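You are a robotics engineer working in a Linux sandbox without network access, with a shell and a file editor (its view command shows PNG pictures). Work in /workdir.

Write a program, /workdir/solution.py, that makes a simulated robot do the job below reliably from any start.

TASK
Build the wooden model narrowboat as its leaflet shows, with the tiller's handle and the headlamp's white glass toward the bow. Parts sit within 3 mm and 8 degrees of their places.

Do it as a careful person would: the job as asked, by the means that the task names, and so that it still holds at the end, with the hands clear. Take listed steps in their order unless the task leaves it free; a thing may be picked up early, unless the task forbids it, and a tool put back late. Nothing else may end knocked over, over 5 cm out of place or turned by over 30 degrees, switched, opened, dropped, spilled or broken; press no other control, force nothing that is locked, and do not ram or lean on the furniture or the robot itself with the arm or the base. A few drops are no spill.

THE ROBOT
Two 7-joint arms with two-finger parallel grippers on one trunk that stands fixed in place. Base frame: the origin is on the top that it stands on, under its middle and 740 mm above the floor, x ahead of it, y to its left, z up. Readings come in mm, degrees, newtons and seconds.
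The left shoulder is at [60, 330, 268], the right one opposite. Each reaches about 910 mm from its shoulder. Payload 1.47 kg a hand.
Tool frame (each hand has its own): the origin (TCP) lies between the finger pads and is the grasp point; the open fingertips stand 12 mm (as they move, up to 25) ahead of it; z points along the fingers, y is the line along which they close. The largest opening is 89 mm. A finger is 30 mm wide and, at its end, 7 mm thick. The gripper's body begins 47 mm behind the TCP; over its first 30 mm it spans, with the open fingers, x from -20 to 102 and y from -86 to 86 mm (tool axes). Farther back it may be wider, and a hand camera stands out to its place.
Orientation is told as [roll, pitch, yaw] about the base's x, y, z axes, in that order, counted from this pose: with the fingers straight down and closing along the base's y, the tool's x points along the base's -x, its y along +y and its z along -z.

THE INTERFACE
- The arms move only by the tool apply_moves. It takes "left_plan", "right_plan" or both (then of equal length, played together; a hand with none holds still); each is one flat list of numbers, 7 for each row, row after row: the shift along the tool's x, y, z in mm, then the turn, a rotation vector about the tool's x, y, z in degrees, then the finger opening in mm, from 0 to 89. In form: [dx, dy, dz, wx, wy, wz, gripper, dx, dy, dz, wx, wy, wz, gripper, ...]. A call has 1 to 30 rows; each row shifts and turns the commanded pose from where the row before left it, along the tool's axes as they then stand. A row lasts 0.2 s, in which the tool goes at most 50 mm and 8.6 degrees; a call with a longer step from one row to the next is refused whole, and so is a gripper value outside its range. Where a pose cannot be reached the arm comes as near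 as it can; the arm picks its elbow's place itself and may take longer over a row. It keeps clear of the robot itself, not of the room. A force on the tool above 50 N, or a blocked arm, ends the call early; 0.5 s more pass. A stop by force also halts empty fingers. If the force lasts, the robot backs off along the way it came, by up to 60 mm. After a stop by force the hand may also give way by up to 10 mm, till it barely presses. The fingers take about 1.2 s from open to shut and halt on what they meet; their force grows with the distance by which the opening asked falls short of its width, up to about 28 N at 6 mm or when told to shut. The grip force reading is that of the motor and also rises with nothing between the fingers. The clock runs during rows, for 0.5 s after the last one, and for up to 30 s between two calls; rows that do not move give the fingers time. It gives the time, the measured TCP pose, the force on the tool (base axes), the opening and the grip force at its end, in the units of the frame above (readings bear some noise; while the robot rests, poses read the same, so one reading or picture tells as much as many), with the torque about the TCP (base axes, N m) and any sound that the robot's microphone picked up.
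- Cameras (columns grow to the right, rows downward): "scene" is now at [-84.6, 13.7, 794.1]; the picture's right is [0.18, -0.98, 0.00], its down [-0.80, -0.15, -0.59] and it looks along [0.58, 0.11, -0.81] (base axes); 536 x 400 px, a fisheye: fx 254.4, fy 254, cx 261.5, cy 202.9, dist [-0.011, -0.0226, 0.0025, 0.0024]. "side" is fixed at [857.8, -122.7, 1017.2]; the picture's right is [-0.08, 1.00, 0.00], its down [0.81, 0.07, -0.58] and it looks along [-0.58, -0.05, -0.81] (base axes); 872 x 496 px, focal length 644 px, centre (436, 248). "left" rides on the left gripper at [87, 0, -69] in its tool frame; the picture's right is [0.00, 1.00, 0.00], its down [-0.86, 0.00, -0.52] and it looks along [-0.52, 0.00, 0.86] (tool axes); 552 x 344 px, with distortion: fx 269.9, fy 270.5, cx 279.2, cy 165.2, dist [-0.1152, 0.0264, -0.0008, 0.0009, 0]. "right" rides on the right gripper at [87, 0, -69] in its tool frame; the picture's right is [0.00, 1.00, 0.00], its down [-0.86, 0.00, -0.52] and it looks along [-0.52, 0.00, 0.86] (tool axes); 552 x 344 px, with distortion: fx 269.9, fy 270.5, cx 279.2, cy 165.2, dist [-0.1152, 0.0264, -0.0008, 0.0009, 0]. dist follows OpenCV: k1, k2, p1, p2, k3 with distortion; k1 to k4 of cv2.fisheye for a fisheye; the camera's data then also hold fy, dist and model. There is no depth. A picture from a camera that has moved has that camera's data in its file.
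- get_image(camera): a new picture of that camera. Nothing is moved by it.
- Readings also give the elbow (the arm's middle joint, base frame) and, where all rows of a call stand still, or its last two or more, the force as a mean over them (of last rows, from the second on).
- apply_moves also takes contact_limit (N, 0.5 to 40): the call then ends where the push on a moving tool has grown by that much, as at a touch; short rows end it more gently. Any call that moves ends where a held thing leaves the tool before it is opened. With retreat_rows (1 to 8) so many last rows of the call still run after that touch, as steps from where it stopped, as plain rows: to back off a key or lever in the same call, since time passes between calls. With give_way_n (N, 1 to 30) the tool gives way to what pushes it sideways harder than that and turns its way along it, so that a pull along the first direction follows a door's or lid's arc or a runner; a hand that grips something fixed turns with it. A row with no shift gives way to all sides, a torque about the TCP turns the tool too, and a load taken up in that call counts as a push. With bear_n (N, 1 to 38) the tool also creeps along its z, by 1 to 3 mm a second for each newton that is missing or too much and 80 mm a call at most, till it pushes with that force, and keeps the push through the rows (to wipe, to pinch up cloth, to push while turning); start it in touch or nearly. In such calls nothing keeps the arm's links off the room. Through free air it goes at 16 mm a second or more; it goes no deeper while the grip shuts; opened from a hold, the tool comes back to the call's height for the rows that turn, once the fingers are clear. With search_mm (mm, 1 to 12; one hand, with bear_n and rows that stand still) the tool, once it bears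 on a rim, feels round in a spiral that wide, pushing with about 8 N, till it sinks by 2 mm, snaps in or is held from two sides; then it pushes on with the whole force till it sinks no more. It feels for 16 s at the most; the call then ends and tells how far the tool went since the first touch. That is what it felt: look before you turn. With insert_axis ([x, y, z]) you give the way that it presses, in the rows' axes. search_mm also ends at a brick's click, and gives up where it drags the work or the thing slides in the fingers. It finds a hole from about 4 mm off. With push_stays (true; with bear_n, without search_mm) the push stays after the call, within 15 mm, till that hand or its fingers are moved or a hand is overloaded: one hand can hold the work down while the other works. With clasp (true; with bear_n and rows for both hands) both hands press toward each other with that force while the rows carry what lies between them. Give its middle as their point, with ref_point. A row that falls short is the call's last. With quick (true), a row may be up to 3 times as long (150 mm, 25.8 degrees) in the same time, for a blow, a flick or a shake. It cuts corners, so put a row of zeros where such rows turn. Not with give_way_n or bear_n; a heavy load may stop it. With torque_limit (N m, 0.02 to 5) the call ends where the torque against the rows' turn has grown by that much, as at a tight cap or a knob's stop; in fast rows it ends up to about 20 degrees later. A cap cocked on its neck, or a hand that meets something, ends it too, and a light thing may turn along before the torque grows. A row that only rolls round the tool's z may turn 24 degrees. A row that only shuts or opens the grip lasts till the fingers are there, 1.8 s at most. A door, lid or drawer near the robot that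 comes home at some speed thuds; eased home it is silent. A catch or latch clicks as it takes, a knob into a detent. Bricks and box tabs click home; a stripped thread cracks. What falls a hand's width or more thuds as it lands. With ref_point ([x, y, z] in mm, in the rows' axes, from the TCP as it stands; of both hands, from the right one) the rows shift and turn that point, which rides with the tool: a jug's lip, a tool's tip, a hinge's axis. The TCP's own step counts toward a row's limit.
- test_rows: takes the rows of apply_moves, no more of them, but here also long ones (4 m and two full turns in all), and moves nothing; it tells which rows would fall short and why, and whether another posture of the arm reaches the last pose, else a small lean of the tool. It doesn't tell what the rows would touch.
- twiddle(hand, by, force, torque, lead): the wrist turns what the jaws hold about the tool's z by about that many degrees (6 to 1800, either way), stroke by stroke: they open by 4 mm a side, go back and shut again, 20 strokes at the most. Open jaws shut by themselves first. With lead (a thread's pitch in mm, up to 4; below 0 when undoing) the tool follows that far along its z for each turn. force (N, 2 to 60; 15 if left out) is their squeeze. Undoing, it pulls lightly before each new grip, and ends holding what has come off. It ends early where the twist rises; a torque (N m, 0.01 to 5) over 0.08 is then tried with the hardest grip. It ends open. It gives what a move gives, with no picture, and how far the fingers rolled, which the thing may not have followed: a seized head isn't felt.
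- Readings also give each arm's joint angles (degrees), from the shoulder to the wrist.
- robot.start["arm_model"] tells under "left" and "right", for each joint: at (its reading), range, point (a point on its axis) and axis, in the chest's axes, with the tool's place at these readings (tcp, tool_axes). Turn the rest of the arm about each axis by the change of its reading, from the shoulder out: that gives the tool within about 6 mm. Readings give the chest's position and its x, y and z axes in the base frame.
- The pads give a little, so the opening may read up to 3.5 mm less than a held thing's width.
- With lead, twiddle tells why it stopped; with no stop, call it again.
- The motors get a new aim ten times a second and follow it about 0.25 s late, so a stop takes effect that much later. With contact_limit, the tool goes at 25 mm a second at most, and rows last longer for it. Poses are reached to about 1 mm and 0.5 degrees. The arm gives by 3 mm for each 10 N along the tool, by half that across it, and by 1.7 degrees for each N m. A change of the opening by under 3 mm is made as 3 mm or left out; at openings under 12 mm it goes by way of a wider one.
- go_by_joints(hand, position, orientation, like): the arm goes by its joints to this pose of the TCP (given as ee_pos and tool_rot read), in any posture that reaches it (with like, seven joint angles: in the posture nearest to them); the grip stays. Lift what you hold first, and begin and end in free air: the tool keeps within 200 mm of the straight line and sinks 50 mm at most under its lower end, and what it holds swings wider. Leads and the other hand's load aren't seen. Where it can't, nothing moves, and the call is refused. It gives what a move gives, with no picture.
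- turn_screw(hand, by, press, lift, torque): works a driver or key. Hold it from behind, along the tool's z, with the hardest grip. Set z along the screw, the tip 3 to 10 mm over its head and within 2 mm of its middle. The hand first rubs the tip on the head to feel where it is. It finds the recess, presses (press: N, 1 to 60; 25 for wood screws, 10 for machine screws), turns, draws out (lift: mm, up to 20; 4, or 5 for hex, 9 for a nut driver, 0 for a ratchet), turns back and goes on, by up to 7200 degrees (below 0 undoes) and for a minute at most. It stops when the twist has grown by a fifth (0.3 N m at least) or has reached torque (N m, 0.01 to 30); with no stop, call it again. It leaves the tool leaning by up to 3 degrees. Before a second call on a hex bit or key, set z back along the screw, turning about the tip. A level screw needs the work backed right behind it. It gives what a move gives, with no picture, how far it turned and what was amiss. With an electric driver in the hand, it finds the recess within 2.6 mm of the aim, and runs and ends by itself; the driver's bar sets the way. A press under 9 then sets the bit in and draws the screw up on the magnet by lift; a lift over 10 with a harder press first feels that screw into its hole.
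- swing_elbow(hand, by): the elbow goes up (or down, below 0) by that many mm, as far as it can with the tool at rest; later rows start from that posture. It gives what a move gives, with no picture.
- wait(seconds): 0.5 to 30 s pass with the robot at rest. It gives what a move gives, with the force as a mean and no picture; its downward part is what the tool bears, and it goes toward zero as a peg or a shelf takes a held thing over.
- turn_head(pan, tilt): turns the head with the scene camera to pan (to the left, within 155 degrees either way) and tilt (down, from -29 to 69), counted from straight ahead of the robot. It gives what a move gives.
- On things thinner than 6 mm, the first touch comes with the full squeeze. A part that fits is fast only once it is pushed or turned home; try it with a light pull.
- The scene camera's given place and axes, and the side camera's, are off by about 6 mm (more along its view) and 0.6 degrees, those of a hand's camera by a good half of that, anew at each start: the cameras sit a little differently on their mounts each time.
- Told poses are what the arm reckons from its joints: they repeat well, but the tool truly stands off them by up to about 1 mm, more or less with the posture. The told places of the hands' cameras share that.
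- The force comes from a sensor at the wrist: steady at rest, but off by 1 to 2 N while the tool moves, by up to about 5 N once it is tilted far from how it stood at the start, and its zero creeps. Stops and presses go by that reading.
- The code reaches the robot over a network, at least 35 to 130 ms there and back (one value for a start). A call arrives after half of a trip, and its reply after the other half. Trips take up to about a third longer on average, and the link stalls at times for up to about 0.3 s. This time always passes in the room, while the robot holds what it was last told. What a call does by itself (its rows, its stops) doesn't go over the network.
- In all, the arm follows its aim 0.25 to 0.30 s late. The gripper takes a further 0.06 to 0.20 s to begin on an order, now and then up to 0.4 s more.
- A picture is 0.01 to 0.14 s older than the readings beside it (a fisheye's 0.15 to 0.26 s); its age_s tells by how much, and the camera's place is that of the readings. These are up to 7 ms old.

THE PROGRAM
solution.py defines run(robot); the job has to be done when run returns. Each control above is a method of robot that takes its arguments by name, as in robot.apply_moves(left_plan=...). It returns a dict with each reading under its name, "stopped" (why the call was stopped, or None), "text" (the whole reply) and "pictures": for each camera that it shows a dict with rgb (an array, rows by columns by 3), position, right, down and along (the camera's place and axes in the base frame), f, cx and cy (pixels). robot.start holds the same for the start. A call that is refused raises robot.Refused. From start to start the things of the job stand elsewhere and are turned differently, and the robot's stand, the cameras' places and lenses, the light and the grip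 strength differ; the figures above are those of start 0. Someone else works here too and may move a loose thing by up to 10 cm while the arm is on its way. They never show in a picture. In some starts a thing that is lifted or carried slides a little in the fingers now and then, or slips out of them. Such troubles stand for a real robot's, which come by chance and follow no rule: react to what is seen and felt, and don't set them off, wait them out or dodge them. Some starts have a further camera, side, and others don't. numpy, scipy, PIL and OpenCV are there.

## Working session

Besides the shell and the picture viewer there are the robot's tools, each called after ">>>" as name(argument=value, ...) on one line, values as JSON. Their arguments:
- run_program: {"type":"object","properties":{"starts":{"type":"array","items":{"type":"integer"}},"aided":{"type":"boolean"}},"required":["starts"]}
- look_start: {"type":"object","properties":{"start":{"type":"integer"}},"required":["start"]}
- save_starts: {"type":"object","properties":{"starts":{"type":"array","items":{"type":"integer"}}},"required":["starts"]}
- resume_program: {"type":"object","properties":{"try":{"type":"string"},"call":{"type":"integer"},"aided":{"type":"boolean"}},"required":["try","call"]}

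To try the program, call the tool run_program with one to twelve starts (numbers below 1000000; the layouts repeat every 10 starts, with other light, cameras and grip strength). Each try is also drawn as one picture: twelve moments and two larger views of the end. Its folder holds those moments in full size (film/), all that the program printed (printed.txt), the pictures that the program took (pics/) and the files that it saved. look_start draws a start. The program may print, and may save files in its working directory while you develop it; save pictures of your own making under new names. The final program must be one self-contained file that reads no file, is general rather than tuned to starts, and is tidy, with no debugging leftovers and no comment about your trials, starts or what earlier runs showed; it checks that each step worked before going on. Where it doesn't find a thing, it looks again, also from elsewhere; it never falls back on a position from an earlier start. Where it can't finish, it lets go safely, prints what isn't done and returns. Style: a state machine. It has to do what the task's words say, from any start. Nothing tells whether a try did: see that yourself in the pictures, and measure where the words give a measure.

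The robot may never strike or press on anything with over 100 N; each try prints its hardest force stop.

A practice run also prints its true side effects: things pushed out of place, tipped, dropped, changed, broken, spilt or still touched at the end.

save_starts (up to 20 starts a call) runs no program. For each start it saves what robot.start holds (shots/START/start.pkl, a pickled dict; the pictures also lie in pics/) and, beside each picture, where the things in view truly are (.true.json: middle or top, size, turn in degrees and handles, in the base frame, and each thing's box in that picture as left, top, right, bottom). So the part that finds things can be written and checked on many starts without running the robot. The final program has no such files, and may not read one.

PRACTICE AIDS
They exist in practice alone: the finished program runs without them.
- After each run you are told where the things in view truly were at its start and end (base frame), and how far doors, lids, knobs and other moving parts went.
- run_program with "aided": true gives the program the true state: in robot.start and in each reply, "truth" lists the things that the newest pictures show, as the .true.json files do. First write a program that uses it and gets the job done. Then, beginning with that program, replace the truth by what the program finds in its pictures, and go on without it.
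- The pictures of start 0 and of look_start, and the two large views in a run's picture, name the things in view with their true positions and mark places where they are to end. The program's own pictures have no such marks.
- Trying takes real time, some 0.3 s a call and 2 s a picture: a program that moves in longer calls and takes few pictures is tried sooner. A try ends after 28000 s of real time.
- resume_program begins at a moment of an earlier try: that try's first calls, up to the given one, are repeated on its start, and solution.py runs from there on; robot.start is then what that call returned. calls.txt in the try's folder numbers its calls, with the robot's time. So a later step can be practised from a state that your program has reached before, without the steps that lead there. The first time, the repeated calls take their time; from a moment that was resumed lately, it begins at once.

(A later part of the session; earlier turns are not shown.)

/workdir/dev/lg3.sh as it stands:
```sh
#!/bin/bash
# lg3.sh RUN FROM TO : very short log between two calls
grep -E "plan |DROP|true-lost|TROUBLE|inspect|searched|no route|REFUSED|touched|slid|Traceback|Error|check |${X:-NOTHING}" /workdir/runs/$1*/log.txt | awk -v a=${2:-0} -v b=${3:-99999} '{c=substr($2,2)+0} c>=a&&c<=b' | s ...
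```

>>> run_program(starts=[240,241,242,243,244,245,246,247,248,249])

```text
start 240: the program ran to its end; ended at 1701 s after 975 calls; force stops 0; side effects: none; picture: runs/038_start240/film.png
truly, at the start (base frame, mm): model hull middle [210.0, -70.0, 26.0], turned -77.0 degrees; red cabin middle [381.0, 282.0, 21.0], turned 128.0 degrees; blue cabin middle [366.0, 375.0, 17.0], turned -8.0 degrees; green cabin middle [193.0, 228.0, 21.0], turned 97.0 degrees; cabin roof middle [368.0, -77.0, 21.0], turned -82.0 degrees; model chimney middle [424.0, -538.0, 7.0], turned 30.0 degrees; model water can middle [137.0, -500.0, 10.0], turned 63.0 degrees; mushroom vent middle [375.0, -241.0, 12.0], turned -156.0 degrees; mushroom vent middle [515.0, -353.0, 12.0], turned 147.0 degrees; model life ring middle [177.0, -457.0, 5.0], turned 163.0 degrees; model tiller middle [381.0, -346.0, 6.0], turned 152.0 degrees; bow board middle [257.0, -500.0, 32.0], turned -91.0 degrees; model headlamp middle [171.0, -315.0, 18.0], turned -96.0 degrees; model boat leaflet middle [535.0, -63.0, 133.0], turned -91.0 degrees; roof rest middle [368.0, -77.0, 6.0], turned -82.0 degrees; peg board middle [294.0, -423.0, 8.0], turned -91.0 degrees
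truly, at the end (base frame, mm): model hull middle [211.0, -71.0, 26.0], turned -77.0 degrees; red cabin middle [187.0, 31.0, 63.0], turned 103.0 degrees; blue cabin middle [200.0, -28.0, 59.0], turned -77.0 degrees; green cabin middle [220.0, -112.0, 63.0], turned 103.0 degrees; cabin roof middle [207.0, -52.0, 85.0], turned -77.0 degrees; model chimney middle [183.0, 53.0, 98.0], turned -22.0 degrees; model water can middle [195.0, 2.0, 93.0], turned 37.0 degrees; mushroom vent middle [203.0, -37.0, 88.0], turned -108.0 degrees; mushroom vent middle [229.0, -152.0, 88.0], turned -137.0 degrees; model life ring middle [213.0, -79.0, 89.0], turned -47.0 degrees; model tiller middle [174.0, 87.0, 63.0], turned -78.0 degrees; bow board middle [238.0, -193.0, 58.0], turned 103.0 degrees; model headlamp middle [247.0, -229.0, 51.0], turned -78.0 degrees
Setback in GRASP: the right hand was stopped as it rose: stopped in row 5 (right hand): the held thing left the tool; the commanded pose is now the measured one
Setback in GRASP: the right hand was stopped as it rose: stopped in row 5 (right hand): the held thing left the tool; the commanded pose is now the measured one
The narrowboat is built.

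start 241: the program ran to its end; ended at 1486 s after 847 calls; force stops 0; side effects: none; picture: runs/038_start241/film.png
truly, at the start (base frame, mm): model hull middle [205.0, 80.0, 26.0], turned -90.0 degrees; red cabin middle [408.0, 454.0, 21.0], turned -66.0 degrees; blue cabin middle [282.0, 543.0, 17.0], turned -70.0 degrees; green cabin middle [229.0, 377.0, 21.0], turned -15.0 degrees; cabin roof middle [322.0, 109.0, 21.0], turned 87.0 degrees; model chimney middle [97.0, -151.0, 7.0], turned 116.0 degrees; model water can middle [322.0, -56.0, 10.0], turned -78.0 degrees; mushroom vent middle [372.0, -215.0, 12.0], turned -169.0 degrees; mushroom vent middle [58.0, -229.0, 12.0], turned -53.0 degrees; model life ring middle [330.0, -410.0, 5.0], turned 158.0 degrees; model tiller middle [367.0, -281.0, 6.0], turned 168.0 degrees; bow board middle [207.0, -379.0, 32.0], turned -92.0 degrees; model headlamp middle [110.0, -41.0, 18.0], turned 164.0 degrees; model boat leaflet middle [489.0, 127.0, 133.0], turned -92.0 degrees; black relay middle [570.0, -220.0, 26.0], turned 0.0 degrees; grey relay middle [570.0, -310.0, 26.0], turned 0.0 degrees
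truly, at the end (base frame, mm): model hull middle [205.0, 80.0, 26.0], turned -90.0 degrees; red cabin middle [205.0, 185.0, 63.0], turned -90.0 degrees; blue cabin middle [205.0, 124.0, 59.0], turned -90.0 degrees; green cabin middle [205.0, 38.0, 63.0], turned -90.0 degrees; cabin roof middle [204.0, 100.0, 85.0], turned -90.0 degrees; model chimney middle [204.0, 207.0, 98.0], turned 55.0 degrees; model water can middle [204.0, 155.0, 93.0], turned -54.0 degrees; mushroom vent middle [204.0, 115.0, 88.0], turned -159.0 degrees; mushroom vent middle [205.0, -2.0, 88.0], turned -86.0 degrees; model life ring middle [205.0, 73.0, 89.0], turned -120.0 degrees; model tiller middle [205.0, 241.0, 63.0], turned -90.0 degrees; bow board middle [205.0, -45.0, 58.0], turned -90.0 degrees; model headlamp middle [205.0, -82.0, 51.0], turned -90.0 degrees
Setback in ALIGN: a move of the right hand ended early: stopped in row 7 (right hand): the force on the tool changed by as much as was asked; the commanded pose now lies on the row's line, as far along as the tool got
The narrowboat is built.

start 242: the program ran to its end; ended at 1287 s after 752 calls; force stops 0; side effects: none; picture: runs/038_start242/film.png
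truly, at the start (base frame, mm): model hull middle [264.0, -89.0, 26.0], turned -91.0 degrees; red cabin middle [445.0, 209.0, 21.0], turned -177.0 degrees; blue cabin middle [117.0, -11.0, 17.0], turned -24.0 degrees; green cabin middle [212.0, 222.0, 21.0], turned -92.0 degrees; cabin roof middle [376.0, -31.0, 21.0], turned -86.0 degrees; model chimney middle [104.0, -197.0, 7.0], turned -145.0 degrees; model water can middle [345.0, -296.0, 10.0], turned -167.0 degrees; mushroom vent middle [159.0, -467.0, 12.0], turned -51.0 degrees; mushroom vent middle [174.0, -398.0, 12.0], turned 112.0 degrees; model life ring middle [420.0, -318.0, 5.0], turned -89.0 degrees; model tiller middle [265.0, -587.0, 6.0], turned 173.0 degrees; bow board middle [255.0, -503.0, 32.0], turned -90.0 degrees; model headlamp middle [123.0, -568.0, 18.0], turned 8.0 degrees; model boat leaflet middle [543.0, -50.0, 133.0], turned -91.0 degrees; roof rest middle [376.0, -31.0, 6.0], turned -86.0 degrees
truly, at the end (base frame, mm): model hull middle [264.0, -89.0, 26.0], turned -91.0 degrees; red cabin middle [265.0, 16.0, 63.0], turned 89.0 degrees; blue cabin middle [265.0, -44.0, 59.0], turned -91.0 degrees; green cabin middle [263.0, -131.0, 63.0], turned -91.0 degrees; cabin roof middle [264.0, -69.0, 85.0], turned -91.0 degrees; model chimney middle [265.0, 38.0, 98.0], turned 53.0 degrees; model water can middle [264.0, -13.0, 93.0], turned -36.0 degrees; mushroom vent middle [263.0, -171.0, 88.0], turned 3.0 degrees; mushroom vent middle [264.0, -54.0, 88.0], turned 66.0 degrees; model life ring middle [264.0, -96.0, 89.0], turned -35.0 degrees; model tiller middle [266.0, 73.0, 63.0], turned -90.0 degrees; bow board middle [263.0, -214.0, 58.0], turned 89.0 degrees; model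 headlamp middle [263.0, -251.0, 51.0], turned -91.0 degrees
The narrowboat is built.

start 243: the program ran to its end; ended at 1217 s after 746 calls; force stops 0; side effects: none; picture: runs/038_start243/film.png
truly, at the start (base frame, mm): model hull middle [245.0, 16.0, 26.0], turned -90.0 degrees; red cabin middle [104.0, 174.0, 21.0], turned -101.0 degrees; blue cabin middle [394.0, 355.0, 17.0], turned 5.0 degrees; green cabin middle [518.0, 343.0, 21.0], turned -83.0 degrees; cabin roof middle [357.0, 16.0, 21.0], turned -85.0 degrees; model chimney middle [126.0, 91.0, 7.0], turned -35.0 degrees; model water can middle [459.0, -222.0, 10.0], turned -149.0 degrees; mushroom vent middle [421.0, -265.0, 12.0], turned -6.0 degrees; mushroom vent middle [388.0, -147.0, 12.0], turned 55.0 degrees; model life ring middle [182.0, -284.0, 5.0], turned -169.0 degrees; model tiller middle [348.0, -187.0, 6.0], turned -154.0 degrees; bow board middle [255.0, -403.0, 32.0], turned -90.0 degrees; model headlamp middle [83.0, -133.0, 18.0], turned 80.0 degrees; model boat leaflet middle [526.0, 38.0, 133.0], turned -92.0 degrees; roof rest middle [357.0, 16.0, 6.0], turned -85.0 degrees; peg board middle [290.0, -325.0, 8.0], turned -90.0 degrees
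truly, at the end (base frame, mm): model hull middle [245.0, 16.0, 26.0], turned -90.0 degrees; red cabin middle [245.0, 122.0, 63.0], turned 90.0 degrees; blue cabin middle [245.0, 60.0, 59.0], turned -90.0 degrees; green cabin middle [245.0, -25.0, 63.0], turned 90.0 degrees; cabin roof middle [245.0, 37.0, 85.0], turned -90.0 degrees; model chimney middle [244.0, 144.0, 98.0], turned 53.0 degrees; model water can middle [244.0, 92.0, 93.0], turned -38.0 degrees; mushroom vent middle [245.0, 53.0, 88.0], turned 46.0 degrees; mushroom vent middle [245.0, -65.0, 88.0], turned 85.0 degrees; model life ring middle [245.0, 9.0, 89.0], turned -151.0 degrees; model tiller middle [244.0, 178.0, 63.0], turned -90.0 degrees; bow board middle [246.0, -108.0, 58.0], turned -90.0 degrees; model headlamp middle [245.0, -146.0, 51.0], turned -90.0 degrees
The narrowboat is built.

start 244: the program ran to its end; ended at 1596 s after 935 calls; force stops 0; side effects: none; picture: runs/038_start244/film.png
truly, at the start (base frame, mm): model hull middle [256.0, 29.0, 26.0], turned -90.0 degrees; red cabin middle [481.0, 340.0, 21.0], turned 77.0 degrees; blue cabin middle [283.0, 466.0, 17.0], turned 102.0 degrees; green cabin middle [253.0, 339.0, 21.0], turned 158.0 degrees; cabin roof middle [389.0, 68.0, 21.0], turned -86.0 degrees; model chimney middle [99.0, -64.0, 7.0], turned 63.0 degrees; model water can middle [408.0, -383.0, 10.0], turned -41.0 degrees; mushroom vent middle [135.0, -9.0, 12.0], turned -157.0 degrees; mushroom vent middle [387.0, -144.0, 12.0], turned 20.0 degrees; model life ring middle [310.0, -328.0, 5.0], turned 50.0 degrees; model tiller middle [460.0, -235.0, 6.0], turned 176.0 degrees; model headlamp middle [382.0, -215.0, 18.0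], turned -153.0 degrees; model boat leaflet middle [547.0, 44.0, 133.0], turned -90.0 degrees; roof rest middle [389.0, 68.0, 6.0], turned -86.0 degrees; peg board middle [214.0, -348.0, 8.0], turned -104.0 degrees; black relay middle [620.0, -270.0, 26.0], turned 0.0 degrees
truly, at the end (base frame, mm): model hull middle [256.0, 29.0, 26.0], turned -90.0 degrees; red cabin middle [257.0, 135.0, 63.0], turned 90.0 degrees; blue cabin middle [256.0, 73.0, 59.0], turned 90.0 degrees; green cabin middle [256.0, -12.0, 63.0], turned 90.0 degrees; cabin roof middle [257.0, 50.0, 85.0], turned -90.0 degrees; model chimney middle [257.0, 157.0, 98.0], turned 67.0 degrees; model water can middle [257.0, 105.0, 93.0], turned -35.0 degrees; mushroom vent middle [257.0, 65.0, 88.0], turned -115.0 degrees; mushroom vent middle [256.0, -52.0, 88.0], turned 81.0 degrees; model life ring middle [257.0, 22.0, 89.0], turned 91.0 degrees; model tiller middle [257.0, 191.0, 63.0], turned -90.0 degrees; bow board middle [256.0, -95.0, 58.0], turned -90.0 degrees; model headlamp middle [256.0, -133.0, 51.0], turned -90.0 degrees
Setback in GRASP: the fingers did not shut squarely on the life ring
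Setback in CARRY: the right arm was stopped on its way: stopped in row 1 (right hand): the held thing left the tool; the commanded pose is now the measured one
The narrowboat is built.

start 245: the program ran to its end; ended at 1185 s after 722 calls; force stops 0; side effects: none; picture: runs/038_start245/film.png
truly, at the start (base frame, mm): model hull middle [245.0, 113.0, 26.0], turned -93.0 degrees; red cabin middle [405.0, 516.0, 21.0], turned 45.0 degrees; blue cabin middle [354.0, 367.0, 17.0], turned -3.0 degrees; green cabin middle [204.0, 464.0, 21.0], turned -147.0 degrees; cabin roof middle [379.0, 137.0, 21.0], turned -87.0 degrees; model chimney middle [438.0, -181.0, 7.0], turned -54.0 degrees; model water can middle [84.0, -128.0, 10.0], turned 81.0 degrees; mushroom vent middle [24.0, 81.0, 12.0], turned -145.0 degrees; mushroom vent middle [497.0, -288.0, 12.0], turned 9.0 degrees; model life ring middle [241.0, -182.0, 21.0], turned -177.0 degrees; model tiller middle [522.0, -153.0, 6.0], turned 47.0 degrees; bow board middle [255.0, -303.0, 32.0], turned -90.0 degrees; model headlamp middle [384.0, -52.0, 18.0], turned -93.0 degrees; black relay middle [620.0, -170.0, 26.0], turned 0.0 degrees; model boat leaflet middle [528.0, 140.0, 133.0], turned -89.0 degrees; peg board middle [290.0, -225.0, 8.0], turned -90.0 degrees
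truly, at the end (base frame, mm): model hull middle [245.0, 113.0, 26.0], turned -93.0 degrees; red cabin middle [252.0, 218.0, 63.0], turned -93.0 degrees; blue cabin middle [248.0, 157.0, 59.0], turned -93.0 degrees; green cabin middle [243.0, 72.0, 63.0], turned 87.0 degrees; cabin roof middle [247.0, 132.0, 85.0], turned -93.0 degrees; model chimney middle [253.0, 239.0, 98.0], turned 63.0 degrees; model water can middle [250.0, 187.0, 93.0], turned -116.0 degrees; mushroom vent middle [248.0, 148.0, 88.0], turned -165.0 degrees; mushroom vent middle [241.0, 30.0, 88.0], turned 92.0 degrees; model life ring middle [245.0, 104.0, 89.0], turned 173.0 degrees; model tiller middle [254.0, 274.0, 63.0], turned -93.0 degrees; bow board middle [239.0, -12.0, 58.0], turned -93.0 degrees; model headlamp middle [236.0, -49.0, 51.0], turned -93.0 degrees
The narrowboat is built.

start 246: the program ran to its end; ended at 1248 s after 729 calls; force stops 0; side effects: none; picture: runs/038_start246/film.png
truly, at the start (base frame, mm): model hull middle [255.0, -70.0, 26.0], turned -90.0 degrees; red cabin middle [124.0, 88.0, 21.0], turned -46.0 degrees; blue cabin middle [224.0, 403.0, 17.0], turned -101.0 degrees; green cabin middle [275.0, 256.0, 21.0], turned -36.0 degrees; cabin roof middle [369.0, -33.0, 21.0], turned -92.0 degrees; model chimney middle [411.0, -426.0, 7.0], turned 66.0 degrees; model water can middle [523.0, -311.0, 10.0], turned -152.0 degrees; mushroom vent middle [477.0, -459.0, 12.0], turned -146.0 degrees; mushroom vent middle [45.0, -476.0, 12.0], turned 81.0 degrees; model life ring middle [367.0, -444.0, 15.0], turned 85.0 degrees; model tiller middle [403.0, -288.0, 6.0], turned 81.0 degrees; bow board middle [255.0, -503.0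, 32.0], turned -90.0 degrees; model headlamp middle [172.0, -461.0, 18.0], turned -152.0 degrees; model boat leaflet middle [531.0, -22.0, 133.0], turned -90.0 degrees; roof rest middle [369.0, -33.0, 6.0], turned -92.0 degrees; peg board middle [290.0, -425.0, 8.0], turned -90.0 degrees
truly, at the end (base frame, mm): model hull middle [255.0, -70.0, 26.0], turned -90.0 degrees; red cabin middle [255.0, 35.0, 63.0], turned -90.0 degrees; blue cabin middle [255.0, -26.0, 59.0], turned 90.0 degrees; green cabin middle [255.0, -111.0, 63.0], turned -90.0 degrees; cabin roof middle [254.0, -50.0, 85.0], turned -90.0 degrees; model chimney middle [254.0, 58.0, 98.0], turned -49.0 degrees; model water can middle [254.0, 6.0, 93.0], turned -36.0 degrees; mushroom vent middle [254.0, -35.0, 88.0], turned -79.0 degrees; mushroom vent middle [254.0, -151.0, 88.0], turned -166.0 degrees; model life ring middle [254.0, -77.0, 89.0], turned -143.0 degrees; model tiller middle [255.0, 92.0, 63.0], turned -89.0 degrees; bow board middle [255.0, -195.0, 58.0], turned 90.0 degrees; model headlamp middle [255.0, -232.0, 51.0], turned -90.0 degrees
The narrowboat is built.

start 247: the program ran to its end; ended at 1261 s after 772 calls; force stops 0; side effects: none; picture: runs/038_start247/film.png
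truly, at the start (base frame, mm): model hull middle [224.0, 27.0, 26.0], turned -93.0 degrees; red cabin middle [462.0, 328.0, 21.0], turned -78.0 degrees; blue cabin middle [465.0, 478.0, 17.0], turned -59.0 degrees; green cabin middle [207.0, 373.0, 21.0], turned 109.0 degrees; cabin roof middle [367.0, 62.0, 21.0], turned -92.0 degrees; model chimney middle [403.0, -146.0, 7.0], turned -126.0 degrees; model water can middle [296.0, -140.0, 10.0], turned 101.0 degrees; mushroom vent middle [494.0, -330.0, 12.0], turned 108.0 degrees; mushroom vent middle [87.0, -160.0, 12.0], turned -63.0 degrees; model life ring middle [396.0, -466.0, 5.0], turned -127.0 degrees; model tiller middle [390.0, -258.0, 6.0], turned 129.0 degrees; bow board middle [229.0, -441.0, 32.0], turned -86.0 degrees; model headlamp middle [475.0, -215.0, 18.0], turned 39.0 degrees; model boat leaflet middle [534.0, 34.0, 133.0], turned -92.0 degrees; roof rest middle [367.0, 62.0, 6.0], turned -92.0 degrees; peg board middle [259.0, -360.0, 8.0], turned -86.0 degrees
truly, at the end (base frame, mm): model hull middle [224.0, 27.0, 26.0], turned -93.0 degrees; red cabin middle [231.0, 131.0, 63.0], turned 87.0 degrees; blue cabin middle [227.0, 71.0, 59.0], turned -93.0 degrees; green cabin middle [222.0, -15.0, 63.0], turned 87.0 degrees; cabin roof middle [226.0, 46.0, 85.0], turned -93.0 degrees; model chimney middle [233.0, 153.0, 98.0], turned 50.0 degrees; model water can middle [230.0, 101.0, 93.0], turned -115.0 degrees; mushroom vent middle [220.0, -56.0, 88.0], turned 169.0 degrees; mushroom vent middle [227.0, 61.0, 88.0], turned -38.0 degrees; model life ring middle [225.0, 19.0, 89.0], turned -42.0 degrees; model tiller middle [233.0, 188.0, 63.0], turned -93.0 degrees; bow board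 middle [217.0, -98.0, 58.0], turned 86.0 degrees; model headlamp middle [215.0, -135.0, 51.0], turned -94.0 degrees
The narrowboat is built.

start 248: the program ran to its end; ended at 1349 s after 785 calls; force stops 0; side effects: none; picture: runs/038_start248/film.png
truly, at the start (base frame, mm): model hull middle [269.0, 189.0, 26.0], turned -89.0 degrees; red cabin middle [63.0, 129.0, 21.0], turned -58.0 degrees; blue cabin middle [343.0, 479.0, 17.0], turned 27.0 degrees; green cabin middle [136.0, 507.0, 21.0], turned 78.0 degrees; cabin roof middle [372.0, 137.0, 21.0], turned -89.0 degrees; model chimney middle [546.0, -305.0, 7.0], turned -52.0 degrees; model water can middle [488.0, -176.0, 10.0], turned 137.0 degrees; mushroom vent middle [406.0, -153.0, 12.0], turned 50.0 degrees; mushroom vent middle [161.0, -283.0, 12.0], turned 82.0 degrees; model life ring middle [184.0, -230.0, 5.0], turned -154.0 degrees; model tiller middle [227.0, -44.0, 6.0], turned -113.0 degrees; bow board middle [257.0, -287.0, 32.0], turned -92.0 degrees; model headlamp middle [88.0, -234.0, 18.0], turned 120.0 degrees; model boat leaflet middle [541.0, 151.0, 133.0], turned -91.0 degrees; roof rest middle [372.0, 137.0, 6.0], turned -89.0 degrees; peg board middle [294.0, -210.0, 8.0], turned -92.0 degrees
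truly, at the end (base frame, mm): model hull middle [269.0, 189.0, 26.0], turned -89.0 degrees; red cabin middle [268.0, 293.0, 63.0], turned -90.0 degrees; blue cabin middle [268.0, 233.0, 59.0], turned -90.0 degrees; green cabin middle [269.0, 147.0, 63.0], turned -89.0 degrees; cabin roof middle [268.0, 208.0, 85.0], turned -89.0 degrees; model chimney middle [267.0, 316.0, 98.0], turned -57.0 degrees; model water can middle [268.0, 264.0, 93.0], turned -48.0 degrees; mushroom vent middle [268.0, 224.0, 88.0], turned 86.0 degrees; mushroom vent middle [269.0, 107.0, 88.0], turned 68.0 degrees; model life ring middle [269.0, 181.0, 89.0], turned -135.0 degrees; model tiller middle [267.0, 350.0, 63.0], turned -90.0 degrees; bow board middle [269.0, 64.0, 58.0], turned -89.0 degrees; model headlamp middle [270.0, 27.0, 51.0], turned -89.0 degrees
The narrowboat is built.

start 249: the program ran to its end; ended at 1543 s after 869 calls; force stops 0; side effects: none; picture: runs/038_start249/film.png
truly, at the start (base frame, mm): model hull middle [205.0, -20.0, 26.0], turned -90.0 degrees; red cabin middle [246.0, 258.0, 21.0], turned -45.0 degrees; blue cabin middle [76.0, 204.0, 17.0], turned 38.0 degrees; green cabin middle [382.0, 304.0, 21.0], turned -46.0 degrees; cabin roof middle [330.0, -19.0, 21.0], turned -92.0 degrees; model chimney middle [106.0, -80.0, 7.0], turned 135.0 degrees; model water can middle [351.0, -330.0, 10.0], turned -108.0 degrees; mushroom vent middle [384.0, -478.0, 12.0], turned -173.0 degrees; mushroom vent middle [322.0, -267.0, 12.0], turned -142.0 degrees; model life ring middle [289.0, -181.0, 5.0], turned 108.0 degrees; model tiller middle [105.0, -217.0, 6.0], turned 85.0 degrees; bow board middle [179.0, -446.0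, 32.0], turned -87.0 degrees; model headlamp middle [376.0, -380.0, 18.0], turned 88.0 degrees; model boat leaflet middle [483.0, -7.0, 133.0], turned -88.0 degrees; grey relay middle [570.0, -410.0, 26.0], turned 0.0 degrees; black relay middle [570.0, -320.0, 26.0], turned 0.0 degrees
truly, at the end (base frame, mm): model hull middle [201.0, -14.0, 26.0], turned -91.0 degrees; red cabin middle [203.0, 91.0, 63.0], turned -91.0 degrees; blue cabin middle [202.0, 30.0, 59.0], turned 89.0 degrees; green cabin middle [201.0, -56.0, 63.0], turned -91.0 degrees; cabin roof middle [202.0, 6.0, 85.0], turned -91.0 degrees; model chimney middle [204.0, 114.0, 98.0], turned -115.0 degrees; model water can middle [203.0, 61.0, 93.0], turned -36.0 degrees; mushroom vent middle [201.0, -95.0, 88.0], turned -90.0 degrees; mushroom vent middle [203.0, 21.0, 88.0], turned -151.0 degrees; model life ring middle [201.0, -21.0, 89.0], turned 126.0 degrees; model tiller middle [204.0, 148.0, 63.0], turned -91.0 degrees; bow board middle [199.0, -139.0, 58.0], turned 89.0 degrees; model headlamp middle [198.0, -176.0, 51.0], turned -91.0 degrees
Setback in ALIGN: the boat is not where it was
The narrowboat is built.
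```

```bash
cd /workdir; for s in 241 244 249; do echo "--- $s"; dev/lg3.sh 038_start$s; done
```

```text
--- 241
c98 inspect [324 -56 12] headlamp 3 can@[320 -57 11]t91m0.7
c110 inspect [372 -211 12] vent 3 vent@[371 -215 12]t3m0.9
c120 inspect [326 -412 12] ring 3 ring@[329 -409 6.1]t1m0.7
c130 inspect [206 -373 28] bow board 3 bow board@[206 -379 32]t1m0.8
c153 inspect [54 -232 12] headlamp 3 vent@[59 -228 11]t0m0.8
c164 inspect [376 -280 12] tiller 3 tiller@[367 -280 6.3]t89m0.7
c178 inspect [102 -44 12] headlamp 3 headlamp@[109 -40 18]t1m0.8
c193 inspect [92 -156 12] chimney 3 chimney@[98 -150 7.8]t89m0.7
c193 plan red cabin@[408 452 21]t0m0.9 left 21 seat 56 15 14
c232 check [-0.3 0.0 -0.5] (0.6 0.3)
c232 plan blue cabin@[282 542 17]t0m0.9 left 19 seat 56 0.0 0.0
c274 check [-0.0 -0.1 -0.0] (0.1 0.7)
c274 plan green cabin@[229 375 21]t1m0.9 left 34 seat 56 15 14
c300 held 0.7 [-1.4 0.3 5.3] [0.0 -0.8 -0.2] slid
c314 check [0.3 -0.0 -0.4] (0.4 0.3)
c314 plan roof@[321 108 20]t0m0.7 left 24 seat 58 0.0 0.3
c341 held 0.7 [-0.0 0.1 3.8] [0.0 1.8 0.0] slid
c352 check [-0.7 -0.3 -0.2] (0.8 0.3)
c352 plan chimney@[98 -150 7.8]t89m0.7 left 60 seat 13 0.0 90
c390 check [-0.0 0.1 -1.5] (1.6 0.6)
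c390 plan can@[320 -57 11]t91m0.7 left 114 detour 20 15 15
c423 check [-250 72 -74] (282 92)
c423 plan can@[285 415 10]t93m0.0 left 75 seat 20 15 76
c457 check [-1.0 -0.1 -0.6] (0.9 2.4)
c457 plan vent@[371 -215 12]t3m0.9 left 45 seat 20 0.0 0.0
c487 searched [0.7 -2.2 -0.6] [2.3 0.2 0.7]
c491 check [0.3 -0.4 -0.1] (0.5 0.1)
c491 plan vent@[59 -228 11]t0m0.8 left 95 seat 20 60 59
c522 check [0.4 0.0 -1.2] (1.3 1.1)
c522 plan ring@[329 -409 6.1]t1m0.7 left 71 seat 33 30 29
c546 held 0.6 [-2.1 0.1 3.7] [-0.1 -0.5 0.1] slid
c557 check [0.1 0.0 0.1] (0.3 3.9)
c557 plan tiller@[367 -280 6.3]t89m0.7 left 115 detour 12 0.0 0.0
c584 check [521 207 -34] (576 113)
c584 plan tiller@[420 -289 7.7]t90m0.0 right 80 seat 12 60 30
c587 REFUSED go_by_joints it found no way there; nothing moved left [35 -46 38 8.0 -17 106 104] [53 -15 18 30 
c623 held 0.1 [1.4 -0.5 2.5] [0.0 -0.4 0.1] slid
c636 check [0.0 1.2 1.5] (2.0 0.8)
c636 plan bow board@[206 -379 32]t1m0.8 right 85 seat 8 30 29
c668 TROUBLE a move right hand ended early: FORCE
c718 inspect [204 -388 28] bow board 3 bow board@[205 -378 31]t1m0.7
c718 plan bow board@[205 -378 31]t1m0.7 right 24 detour DRAG 30 30
c751 inspect [203 -371 28] bow board 3 bow board@[202 -379 32]t1m0.8
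c751 plan bow board@[202 -379 32]t1m0.8 right 87 seat 8 30 30
c787 check [-0.4 -0.1 0.7] (0.9 1.0)
c787 plan headlamp@[109 -40 18]t1m0.8 right 24 seat 15 0.0 0.2
c820 check [0.3 0.3 -0.0] (0.4 1.4)
--- 244
c110 inspect [281 465 16] blue 3 blue cabin@[283 465 17]t1m0.6
c125 inspect [481 339 19] red 3 red cabin@[480 340 20]t1m0.6
c140 inspect [134 -12 12] vent 3 vent@[135 -8.1 11]t12m0.6
c150 inspect [383 -207 12] headlamp 3 headlamp@[381 -214 17]t5m0.5
c160 inspect [385 -143 12] can 3 vent@[388 -142 19]t168m0.5
c170 inspect [305 -334 12] ring 3 ring@[312 -328 7.4]t18m0.5
c188 inspect [409 -379 12] can 3 can@[407 -383 10]t91m0.7
c197 inspect [160 -412 28] bow board 3 bow board@[161 -416 31]t1m0.7
c209 inspect [465 -235 12] tiller 3 tiller@[458 -235 6.5]t90m0.7
c230 inspect [95 -62 12] chimney 3 chimney@[101 -63 5.8]t94m0.5
c230 plan red cabin@[480 340 20]t1m0.6 left 17 seat 56 0.0 0.1
c266 check [-0.4 -0.1 -0.0] (0.2 0.5)
c266 plan blue cabin@[283 465 17]t1m0.6 left 19 seat 56 0.0 0.1
c279 plan blue cabin@[345 430 16]t0m0.9 left 13 seat 56 0.0 0.0
c313 searched [-1.5 -0.0 -0.8] [-0.8 0.5 1.1]
c317 check [-0.4 -0.1 -0.1] (0.7 0.9)
c317 plan green cabin@[254 338 20]t0m0.0 right 22 seat 56 0.0 0.2
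c347 held 0.5 [-0.0 -0.0 6.3] [0.1 0.0 -0.1] slid
c362 check [0.1 -0.2 0.2] (0.3 0.7)
c362 plan roof@[387 67 20]t1m0.8 right 19 seat 58 0.0 0.1
c386 held 0.8 [0.0 -0.1 6.2] [-0.2 1.0 -0.1] slid
c393 check [-0.6 -0.0 0.2] (0.7 0.2)
c393 plan chimney@[101 -63 5.8]t94m0.5 right 151 detour 13 30 30
c421 check [-182 111 -77] (238 86)
c421 plan chimney@[359 348 8.0]t86m0.0 left 68 seat 13 0.0 89
c466 check [0.9 -0.2 -2.4] (2.6 0.1)
c466 plan can@[407 -383 10]t91m0.7 right 76 seat 20 15 76
c512 check [-0.9 -0.5 -1.3] (1.5 2.0)
c512 plan vent@[135 -8.1 11]t12m0.6 right 45 seat 20 0.0 12
c543 check [0.1 -0.9 -1.8] (1.9 6.0)
c543 plan vent@[388 -142 19]t168m0.5 left 172 detour 20 0.0 62
c604 inspect [431 -392 12] vent 3 vent@[430 -396 8.6]t60m0.9
c604 plan vent@[430 -396 8.6]t60m0.9 right 54 seat 20 60 0.0
c638 check [0.4 -0.4 0.4] (0.7 0.6)
c638 plan ring@[312 -328 7.4]t18m0.5 left 68 seat 33 0.0 24
c658 TROUBLE fingers did not shut squarely on ring
c679 inspect [309 -324 12] ring 3 ring@[310 -326 4.7]t2m0.5
c679 plan ring@[310 -326 4.7]t2m0.5 left 64 seat 33 15 15
c710 check [0.0 0.3 -0.3] (0.8 3.8)
c710 plan tiller@[458 -235 6.5]t90m0.7 right 111 detour 12 0.0 0.0
c740 check [492 242 -34] (541 90)
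c740 plan tiller@[480 -297 7.5]t91m0.0 left 78 seat 12 60 30
c789 check [-0.7 1.0 1.5] (2.0 0.5)
c789 plan bow board@[161 -416 31]t1m0.7 right 109 seat 8 30 30
c829 check [0.2 0.4 0.3] (0.4 2.8)
c829 plan headlamp@[381 -214 17]t5m0.5 right 21 seat 15 0.0 0.4
c841 TROUBLE right arm was stopped on its way: stopped in row 1 (right hand): left tool
c862 inspect [408 -227 12] headlamp 3 headlamp@[404 -227 7.2]t82m0.7
c862 plan headlamp@[404 -227 7.2]t82m0.7 left 89 seat 16 0.0 79
c908 check [0.0 0.1 0.1] (0.2 0.9)
--- 249
c96 inspect [290 -173 12] ring 3 ring@[289 -181 4.8]t1m0.7
c109 inspect [320 -262 12] vent 3 vent@[321 -267 11]t2m0.9
c120 inspect [351 -329 12] can 3 can@[350 -330 10]t91m0.7
c130 inspect [379 -370 12] headlamp 3 headlamp@[376 -379 18]t1m0.7
c140 inspect [177 -458 28] bow board 3 bow board@[179 -446 31]t1m0.8
c150 inspect [383 -475 12] vent 3 vent@[383 -478 11]t1m0.9
c170 inspect [109 -231 12] tiller 3 tiller@[104 -216 6.3]t90m0.6
c185 inspect [106 -85 12] chimney 3 chimney@[106 -79 8.0]t89m0.7
c185 plan red cabin@[246 259 21]t0m0.8 right 22 seat 56 0.0 0.0
c213 held 0.6 [-0.2 -0.2 4.9] [-0.2 2.7 0.1] slid
c224 searched [-0.0 -0.1 0.3] [-0.1 -0.7 1.2]
c228 check [-0.1 0.4 -0.3] (0.5 0.2)
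c228 plan blue cabin@[76 204 17]t0m0.9 left 86 seat 56 30 29
c275 check [-0.0 -0.0 0.5] (0.5 1.3)
c275 plan green cabin@[381 305 21]t1m0.9 left 16 seat 56 0.0 0.3
c315 searched [-5.6 -5.7 -0.5] [-12 1.0 11]
c321 check [-7.3 -4.3 -0.1] (8.5 1.0)
c321 plan green cabin@[200 -54 63]t0m0.0 left 9.7 seat 56 0.0 0.1
c338 held 0.8 [-0.1 0.8 5.2] [-0.0 -0.0 0.0] slid
c338 TROUBLE boat is not where it was
c405 plan roof@[330 -18 20]t0m0.8 right 25 seat 58 0.0 0.1
c433 check [-0.7 0.3 0.0] (0.8 0.1)
c433 plan chimney@[106 -79 8.0]t89m0.7 left 93 seat 13 15 75
c473 check [0.3 -0.7 -0.0] (0.8 0.3)
c473 plan can@[350 -330 10]t91m0.7 right 76 seat 20 15 76
c517 check [-1.3 -0.9 -2.3] (2.7 1.3)
c517 plan vent@[321 -267 11]t2m0.9 left 45 seat 20 0.0 0.0
c556 check [0.2 0.1 0.1] (0.2 0.6)
c556 plan vent@[383 -478 11]t1m0.9 right 47 seat 20 0.0 0.0
c599 check [0.1 0.7 -0.3] (0.6 2.7)
c599 plan ring@[289 -181 4.8]t1m0.7 right 67 seat 33 15 15
c629 check [-0.2 0.4 -1.2] (1.2 3.4)
c629 plan tiller@[104 -216 6.3]t90m0.6 right 186 detour 58 30 5.0
c685 inspect [367 298 12] tiller 3 tiller@[356 302 6.5]t90m0.7
c685 plan tiller@[356 302 6.5]t90m0.7 left 81 seat 12 60 30
c724 inspect [410 257 12] tiller 3 tiller@[397 257 6.6]t89m0.6
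c724 plan tiller@[397 257 6.6]t89m0.6 left 71 seat 12 60 29
c760 check [-1.1 0.9 1.2] (1.4 2.2)
c760 plan bow board@[179 -446 31]t1m0.8 right 73 seat 51 15 15
c802 check [-0.0 -0.1 -0.4] (0.4 0.6)
c802 plan headlamp@[376 -379 18]t1m0.7 right 25 seat 15 15 15
c842 check [-0.6 -1.0 0.0] (0.5 4.5)
```

```bash
cd /workdir && for r in 031 033 038; do echo "run $r"; for d in runs/${r}_start*; do awk -v d=${d##*start} '/== PLAN/{k=$5} /held .* slid/{s=s" "k} /searched/{q=q" "k} /pushed/{p=p" "k} END{print d,"slid:",s,"| searched:",q,"| pushed:",p}' $d/log.txt; done; done; awk '{c=substr($2,2)+0} c>=275&&c<=325' runs/038_start249/log.txt | grep -v shown | cut -c1-200
```

```text
run 031
200 slid:  green | searched:  bow | pushed:  green life tiller bow
201 slid:  | searched:  | pushed:  chimney vent tiller headlamp
202 slid:  tiller bow | searched:  | pushed:  vent
203 slid:  blue green | searched:  vent tiller tiller | pushed:  vent tiller bow
204 slid:  | searched:  roof | pushed:  roof vent life tiller headlamp
205 slid:  | searched:  red roof | pushed:  red roof water tiller bow
206 slid:  | searched:  | pushed:  tiller
207 slid:  blue roof | searched:  | pushed:  tiller bow
208 slid:  | searched:  blue | pushed:  chimney tiller bow
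209 slid:  | searched:  | pushed:  tiller
run 033
220 slid:  | searched:  | pushed:  blue tiller bow headlamp
221 slid:  chimney tiller tiller | searched:  | pushed:  green roof vent tiller bow headlamp
222 slid:  green tiller | searched:  headlamp | pushed:  tiller bow headlamp
223 slid:  | searched:  | pushed:  blue vent tiller bow headlamp
224 slid:  | searched:  | pushed:  tiller
225 slid:  | searched:  | pushed:  blue tiller bow
226 slid:  tiller | searched:  | pushed:  headlamp
227 slid:  red bow | searched:  headlamp | pushed:  green roof chimney water vent tiller bow
228 slid:  blue vent tiller | searched:  blue green bow | pushed:  vent tiller tiller bow headlamp
229 slid:  | searched:  | pushed:  chimney tiller
run 038
240 slid:  blue water bow | searched:  vent tiller bow | pushed:  vent life tiller tiller tiller bow headlamp
241 slid:  green roof life tiller | searched:  vent | pushed:  vent tiller
242 slid:  | searched:  | pushed:  red green roof tiller bow headlamp
243 slid:  tiller | searched:  | pushed:  red blue vent bow
244 slid:  green roof | searched:  blue | pushed:  green tiller bow headlamp
245 slid:  | searched:  | pushed:  water bow
246 slid:  | searched:  tiller | pushed:  tiller
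247 slid:  | searched:  | pushed:  blue roof vent
248 slid:  | searched:  | pushed:  roof tiller
249 slid:  red green | searched:  red green | pushed:  red blue green tiller
  572 c275 boat 0.89 246 <205.06 -19.29 0.37 | -0.32 0.23 -90.06>
  572 c275 examine blue cabin 1 0.89 (1.27 1.31)
  572 c275 check [-0.09 -0.00 0.51] (0.59 1.30)
  572 c275 == CHOOSE blue cabin t=544
  572 c275 == CHOOSE blue cabin t=544
  572 c275 == PLAN green cabin t=544
  574 c275 plan green cabin@[381.90 305.10 21.60]t1m0.94 left 16.69 seat 56 0.00 0.35
  574 c275 == APPROACH green cabin t=544
  578 c280 == GRASP green cabin t=555
  580 c282 sight 0.97 [381.56 304.67 21.05] (0.50 0.20)
  583 c286 sight 0.96 [381.43 304.60 21.16] (0.18 0.23)
  584 c287 shut 56.00 56 [0.10 1.00 -0.10]
  585 c288 == CARRY green cabin t=565
  599 c301 == ALIGN green cabin t=588
  601 c303 held 0.92 [-0.03 0.86 0.00] [-0.11 -0.11 0.04] 
  603 c306 held 0.93 [-0.07 0.85 -0.00] [0.13 0.13 0.06] 
  604 c306 boat 0.87 305 <205.21 -19.61 0.53 | 0.22 0.11 -90.04>
  608 c310 held 0.92 [-0.00 0.85 -0.00] [0.20 -0.02 0.04] 
  608 c310 boat 0.85 361 <205.20 -19.71 0.58 | 0.17 0.11 -90.07>
  608 c310 == INSERT green cabin t=598
  610 c312 after settle [0.07 0.86 11.10] 0.40
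  611 c313   stopped apply_moves stopped in row 7 (left hand): the force on the tool changed by as much as was asked; the commanded pose now lies on the row's line, as far along as the tool got
  611 c313 descended [0.68 -0.19 6.50] [-0.70 0.80 1.40]
  612 c314   stopped apply_moves stopped in row 6 (left hand): the force on the tool changed by as much as was asked; the commanded pose now lies on the row's line, as far along as the tool got
  612 c314 pushed [0.38 -0.49 5.60] [-0.40 0.30 -0.60]
  619 c315   text left joints allow a turn about the tool's z of: [160.0, -200.0] / the left tool went since the first touch: [-5.6, 6.5, -0.5]
  619 c315 searched [-5.68 -5.77 -0.51] [-12.00 1.00 11.80]
  620 c317 == RELEASE green cabin t=615
  622 c319 == CHECK green cabin t=618
  623 c321 examine green cabin 1 0.96 (1.18 0.82)
  623 c321 check [-7.36 -4.34 -0.15] (8.58 1.04)
  623 c321 == CHOOSE green cabin t=620
  623 c321 == PLAN green cabin t=620
  625 c321 plan green cabin@[200.70 -54.10 63.30]t0m0.00 left 9.74 seat 56 0.00 0.18
  625 c321 == APPROACH green cabin t=620
  626 c324 == GRASP green cabin t=624
```

```bash
cd /workdir && for d in runs/03[1378]_start*; do awk -v d=${d##*runs/} '/== INSERT/{k=$5; if(l&&f)print l; l=d" "k; f=0} /after settle/{gsub(/[][]/,""); l=l" S("$5","$6")"} /descended|pushed|searched/{gsub(/[][]/,""); l=l" "substr($3,1,1)"("$4","$5","$6" F"int($9)")"} /searched/{f=1} /first touch/{l=l" went"$(NF-2) $(NF-1) $NF} /looks home/{l=l" LH"$(NF-1)} / check /{if(l){l=l" chk"$4 $5 $6; if(f)print l; l=""}}' $d/log.txt; done | sed 's/_start/:/; s/\(\.[0-9]\)[0-9]/\1/g' | cut -c1-200
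```

```text
031:200 bow S(-0.0,0.3) d(-0.1,-0.0,6.3 F0) p(-0.9,-0.4,5.5 F0) wentthemeasuredone s(-0.9,-1.3,-1.1 F1) chk[-0.1-0.2-1.2]
031:203 vent S(0.0,0.2) d(-0.7,-0.2,5.7 F1) p(-0.8,-0.4,5.2 F0) wentthemeasuredone s(0.5,-1.0,-0.4 F1) chk[0.20.80.2]
031:203 tiller S(0.1,0.4) d(0.1,0.2,8.9 F1) wentthemeasuredone s(-1.4,-2.3,0.1 F0) chk[-0.2-0.72.1]
031:203 tiller S(-0.0,0.2) d(-0.6,-0.4,7.5 F0) wentthemeasuredone s(0.5,-0.3,1.8 F1) p(0.0,-0.3,1.5 F1) chk[-0.30.50.3]
031:204 roof S(1.3,0.5) d(-0.2,0.7,4.4 F1) p(-0.3,0.7,4.3 F1) wentthemeasuredone s(1.3,-0.7,-0.9 F2) chk[1.3-0.1-0.4]
031:205 red S(0.0,-0.0) d(-0.7,0.3,6.6 F0) p(-0.5,0.3,6.3 F1) wentthemeasuredone s(-1.8,-0.2,-0.6 F1) chk[-1.5-0.2-0.6]
031:205 roof S(0.3,-0.0) d(-0.0,0.2,7.0 F1) p(0.1,0.1,6.8 F1) wentthemeasuredone s(-0.4,-1.3,-0.3 F3) chk[-1.5-0.2-0.0]
031:208 blue S(0.1,0.5) d(-0.2,0.3,7.3 F0) went[-4.3,2.7,-1.7] s(-3.0,-4.0,-1.2 F6) chk[-0.4-0.4-0.7]
033:222 headlamp S(-0.5,0.1) d(-0.1,-0.0,9.8 F1) wentthemeasuredone s(0.3,3.1,1.8 F1) p(0.2,3.0,1.9 F1) chk[1.01.11.4]
033:227 headlamp S(0.1,-0.3) d(-0.5,0.2,8.0 F0) wentthemeasuredone s(2.5,-2.7,-3.2 F1) chk[0.8-0.90.3]
033:228 blue S(0.3,0.5) d(0.3,0.4,7.7 F0) wentthemeasuredone s(-0.8,-0.7,0.0 F1) chk[-0.7-0.0-0.1]
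033:228 green S(-0.1,0.4) d(0.7,0.0,7.7 F0) wentthemeasuredone s(-0.6,-1.0,-0.1 F0) chk[-1.3-0.0-0.7]
033:228 bow S(-0.2,-0.7) d(-0.6,-0.3,7.5 F0) wentthemeasuredone s(-0.8,-1.5,0.6 F0) p(-0.7,-1.5,0.5 F0) chk[-0.4-0.6-0.1]
037:230 vent S(0.1,-0.7) d(-0.2,0.1,4.7 F1) p(0.0,0.5,4.7 F0) wentthemeasuredone s(1.8,-1.0,-2.9 F0) chk[0.20.3-0.7]
037:232 tiller S(-0.6,-0.1) d(0.3,0.7,7.7 F0) wentthemeasuredone s(0.9,1.1,1.0 F0) p(0.8,1.2,1.0 F0) chk[-0.11.41.8]
037:237 headlamp S(-0.3,-0.2) d(-1.0,-0.0,9.8 F1) wentthemeasuredone s(0.7,0.4,0.7 F0) p(0.3,0.6,0.7 F1) chk[-0.20.40.5]
037:238 bow S(0.3,0.1) d(0.4,-0.1,6.8 F0) p(0.5,-0.2,6.6 F0) wentthemeasuredone s(-0.4,-0.9,-0.4 F0) chk[-0.7-0.3-0.3]
037:239 vent S(-0.1,0.3) d(-0.2,0.3,8.6 F0) wentthemeasuredone s(-0.1,-0.0,1.5 F0) p(-0.2,-0.0,1.3 F0) chk[-0.7-0.11.7]
037:239 tiller S(-0.4,-0.0) d(-0.6,1.0,7.4 F1) wentthemeasuredone s(-1.0,1.3,0.6 F0) p(-1.0,1.4,0.7 F1) chk[-1.11.00.9]
038:240 vent S(-0.0,0.6) d(0.3,0.9,5.1 F1) p(0.2,0.6,3.5 F0) wentthemeasuredone s(4.3,-0.0,-2.0 F1) chk[1.80.7-1.5]
038:240 tiller S(-0.4,-0.1) d(-0.2,0.7,11.1 F-2) went[0.0,-1.3,-7.1] s(1.2,0.2,3.9 F5) p(0.3,3.4,1.0 F15) chk[-83.0156.4-34.0]
038:240 bow S(0.1,0.4) d(-0.0,0.9,6.2 F0) p(-0.2,0.8,5.2 F0) wentthemeasuredone s(-3.6,-1.1,-3.7 F1) chk[-0.8-0.3-0.2]
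038:241 vent S(-0.4,-0.0) d(0.6,0.4,5.5 F1) p(0.6,0.2,5.0 F0) wentthemeasuredone s(0.7,-2.2,-0.6 F0) chk[0.3-0.4-0.1]
038:244 blue S(0.2,0.5) d(-0.2,0.8,7.6 F0) wentthemeasuredone s(-1.5,-0.0,-0.8 F1) chk[-0.4-0.1-0.1]
038:246 tiller S(-0.4,-1.0) d(-0.2,-0.5,9.8 F0) wentthemeasuredone s(0.7,3.3,0.8 F0) p(0.3,3.3,0.8 F1) chk[-0.10.60.6]
038:249 red S(-0.1,0.1) d(-0.2,-0.1,7.0 F0) p(-0.1,-0.2,6.8 F1) wentthemeasuredone s(-0.0,-0.1,0.3 F1) chk[-0.10.4-0.3]
038:249 green S(0.0,0.8) d(0.6,-0.1,6.5 F1) p(0.3,-0.4,5.6 F0) went[-5.6,6.5,-0.5] s(-5.6,-5.7,-0.5 F11) chk[-7.3-4.3-0.1]
```

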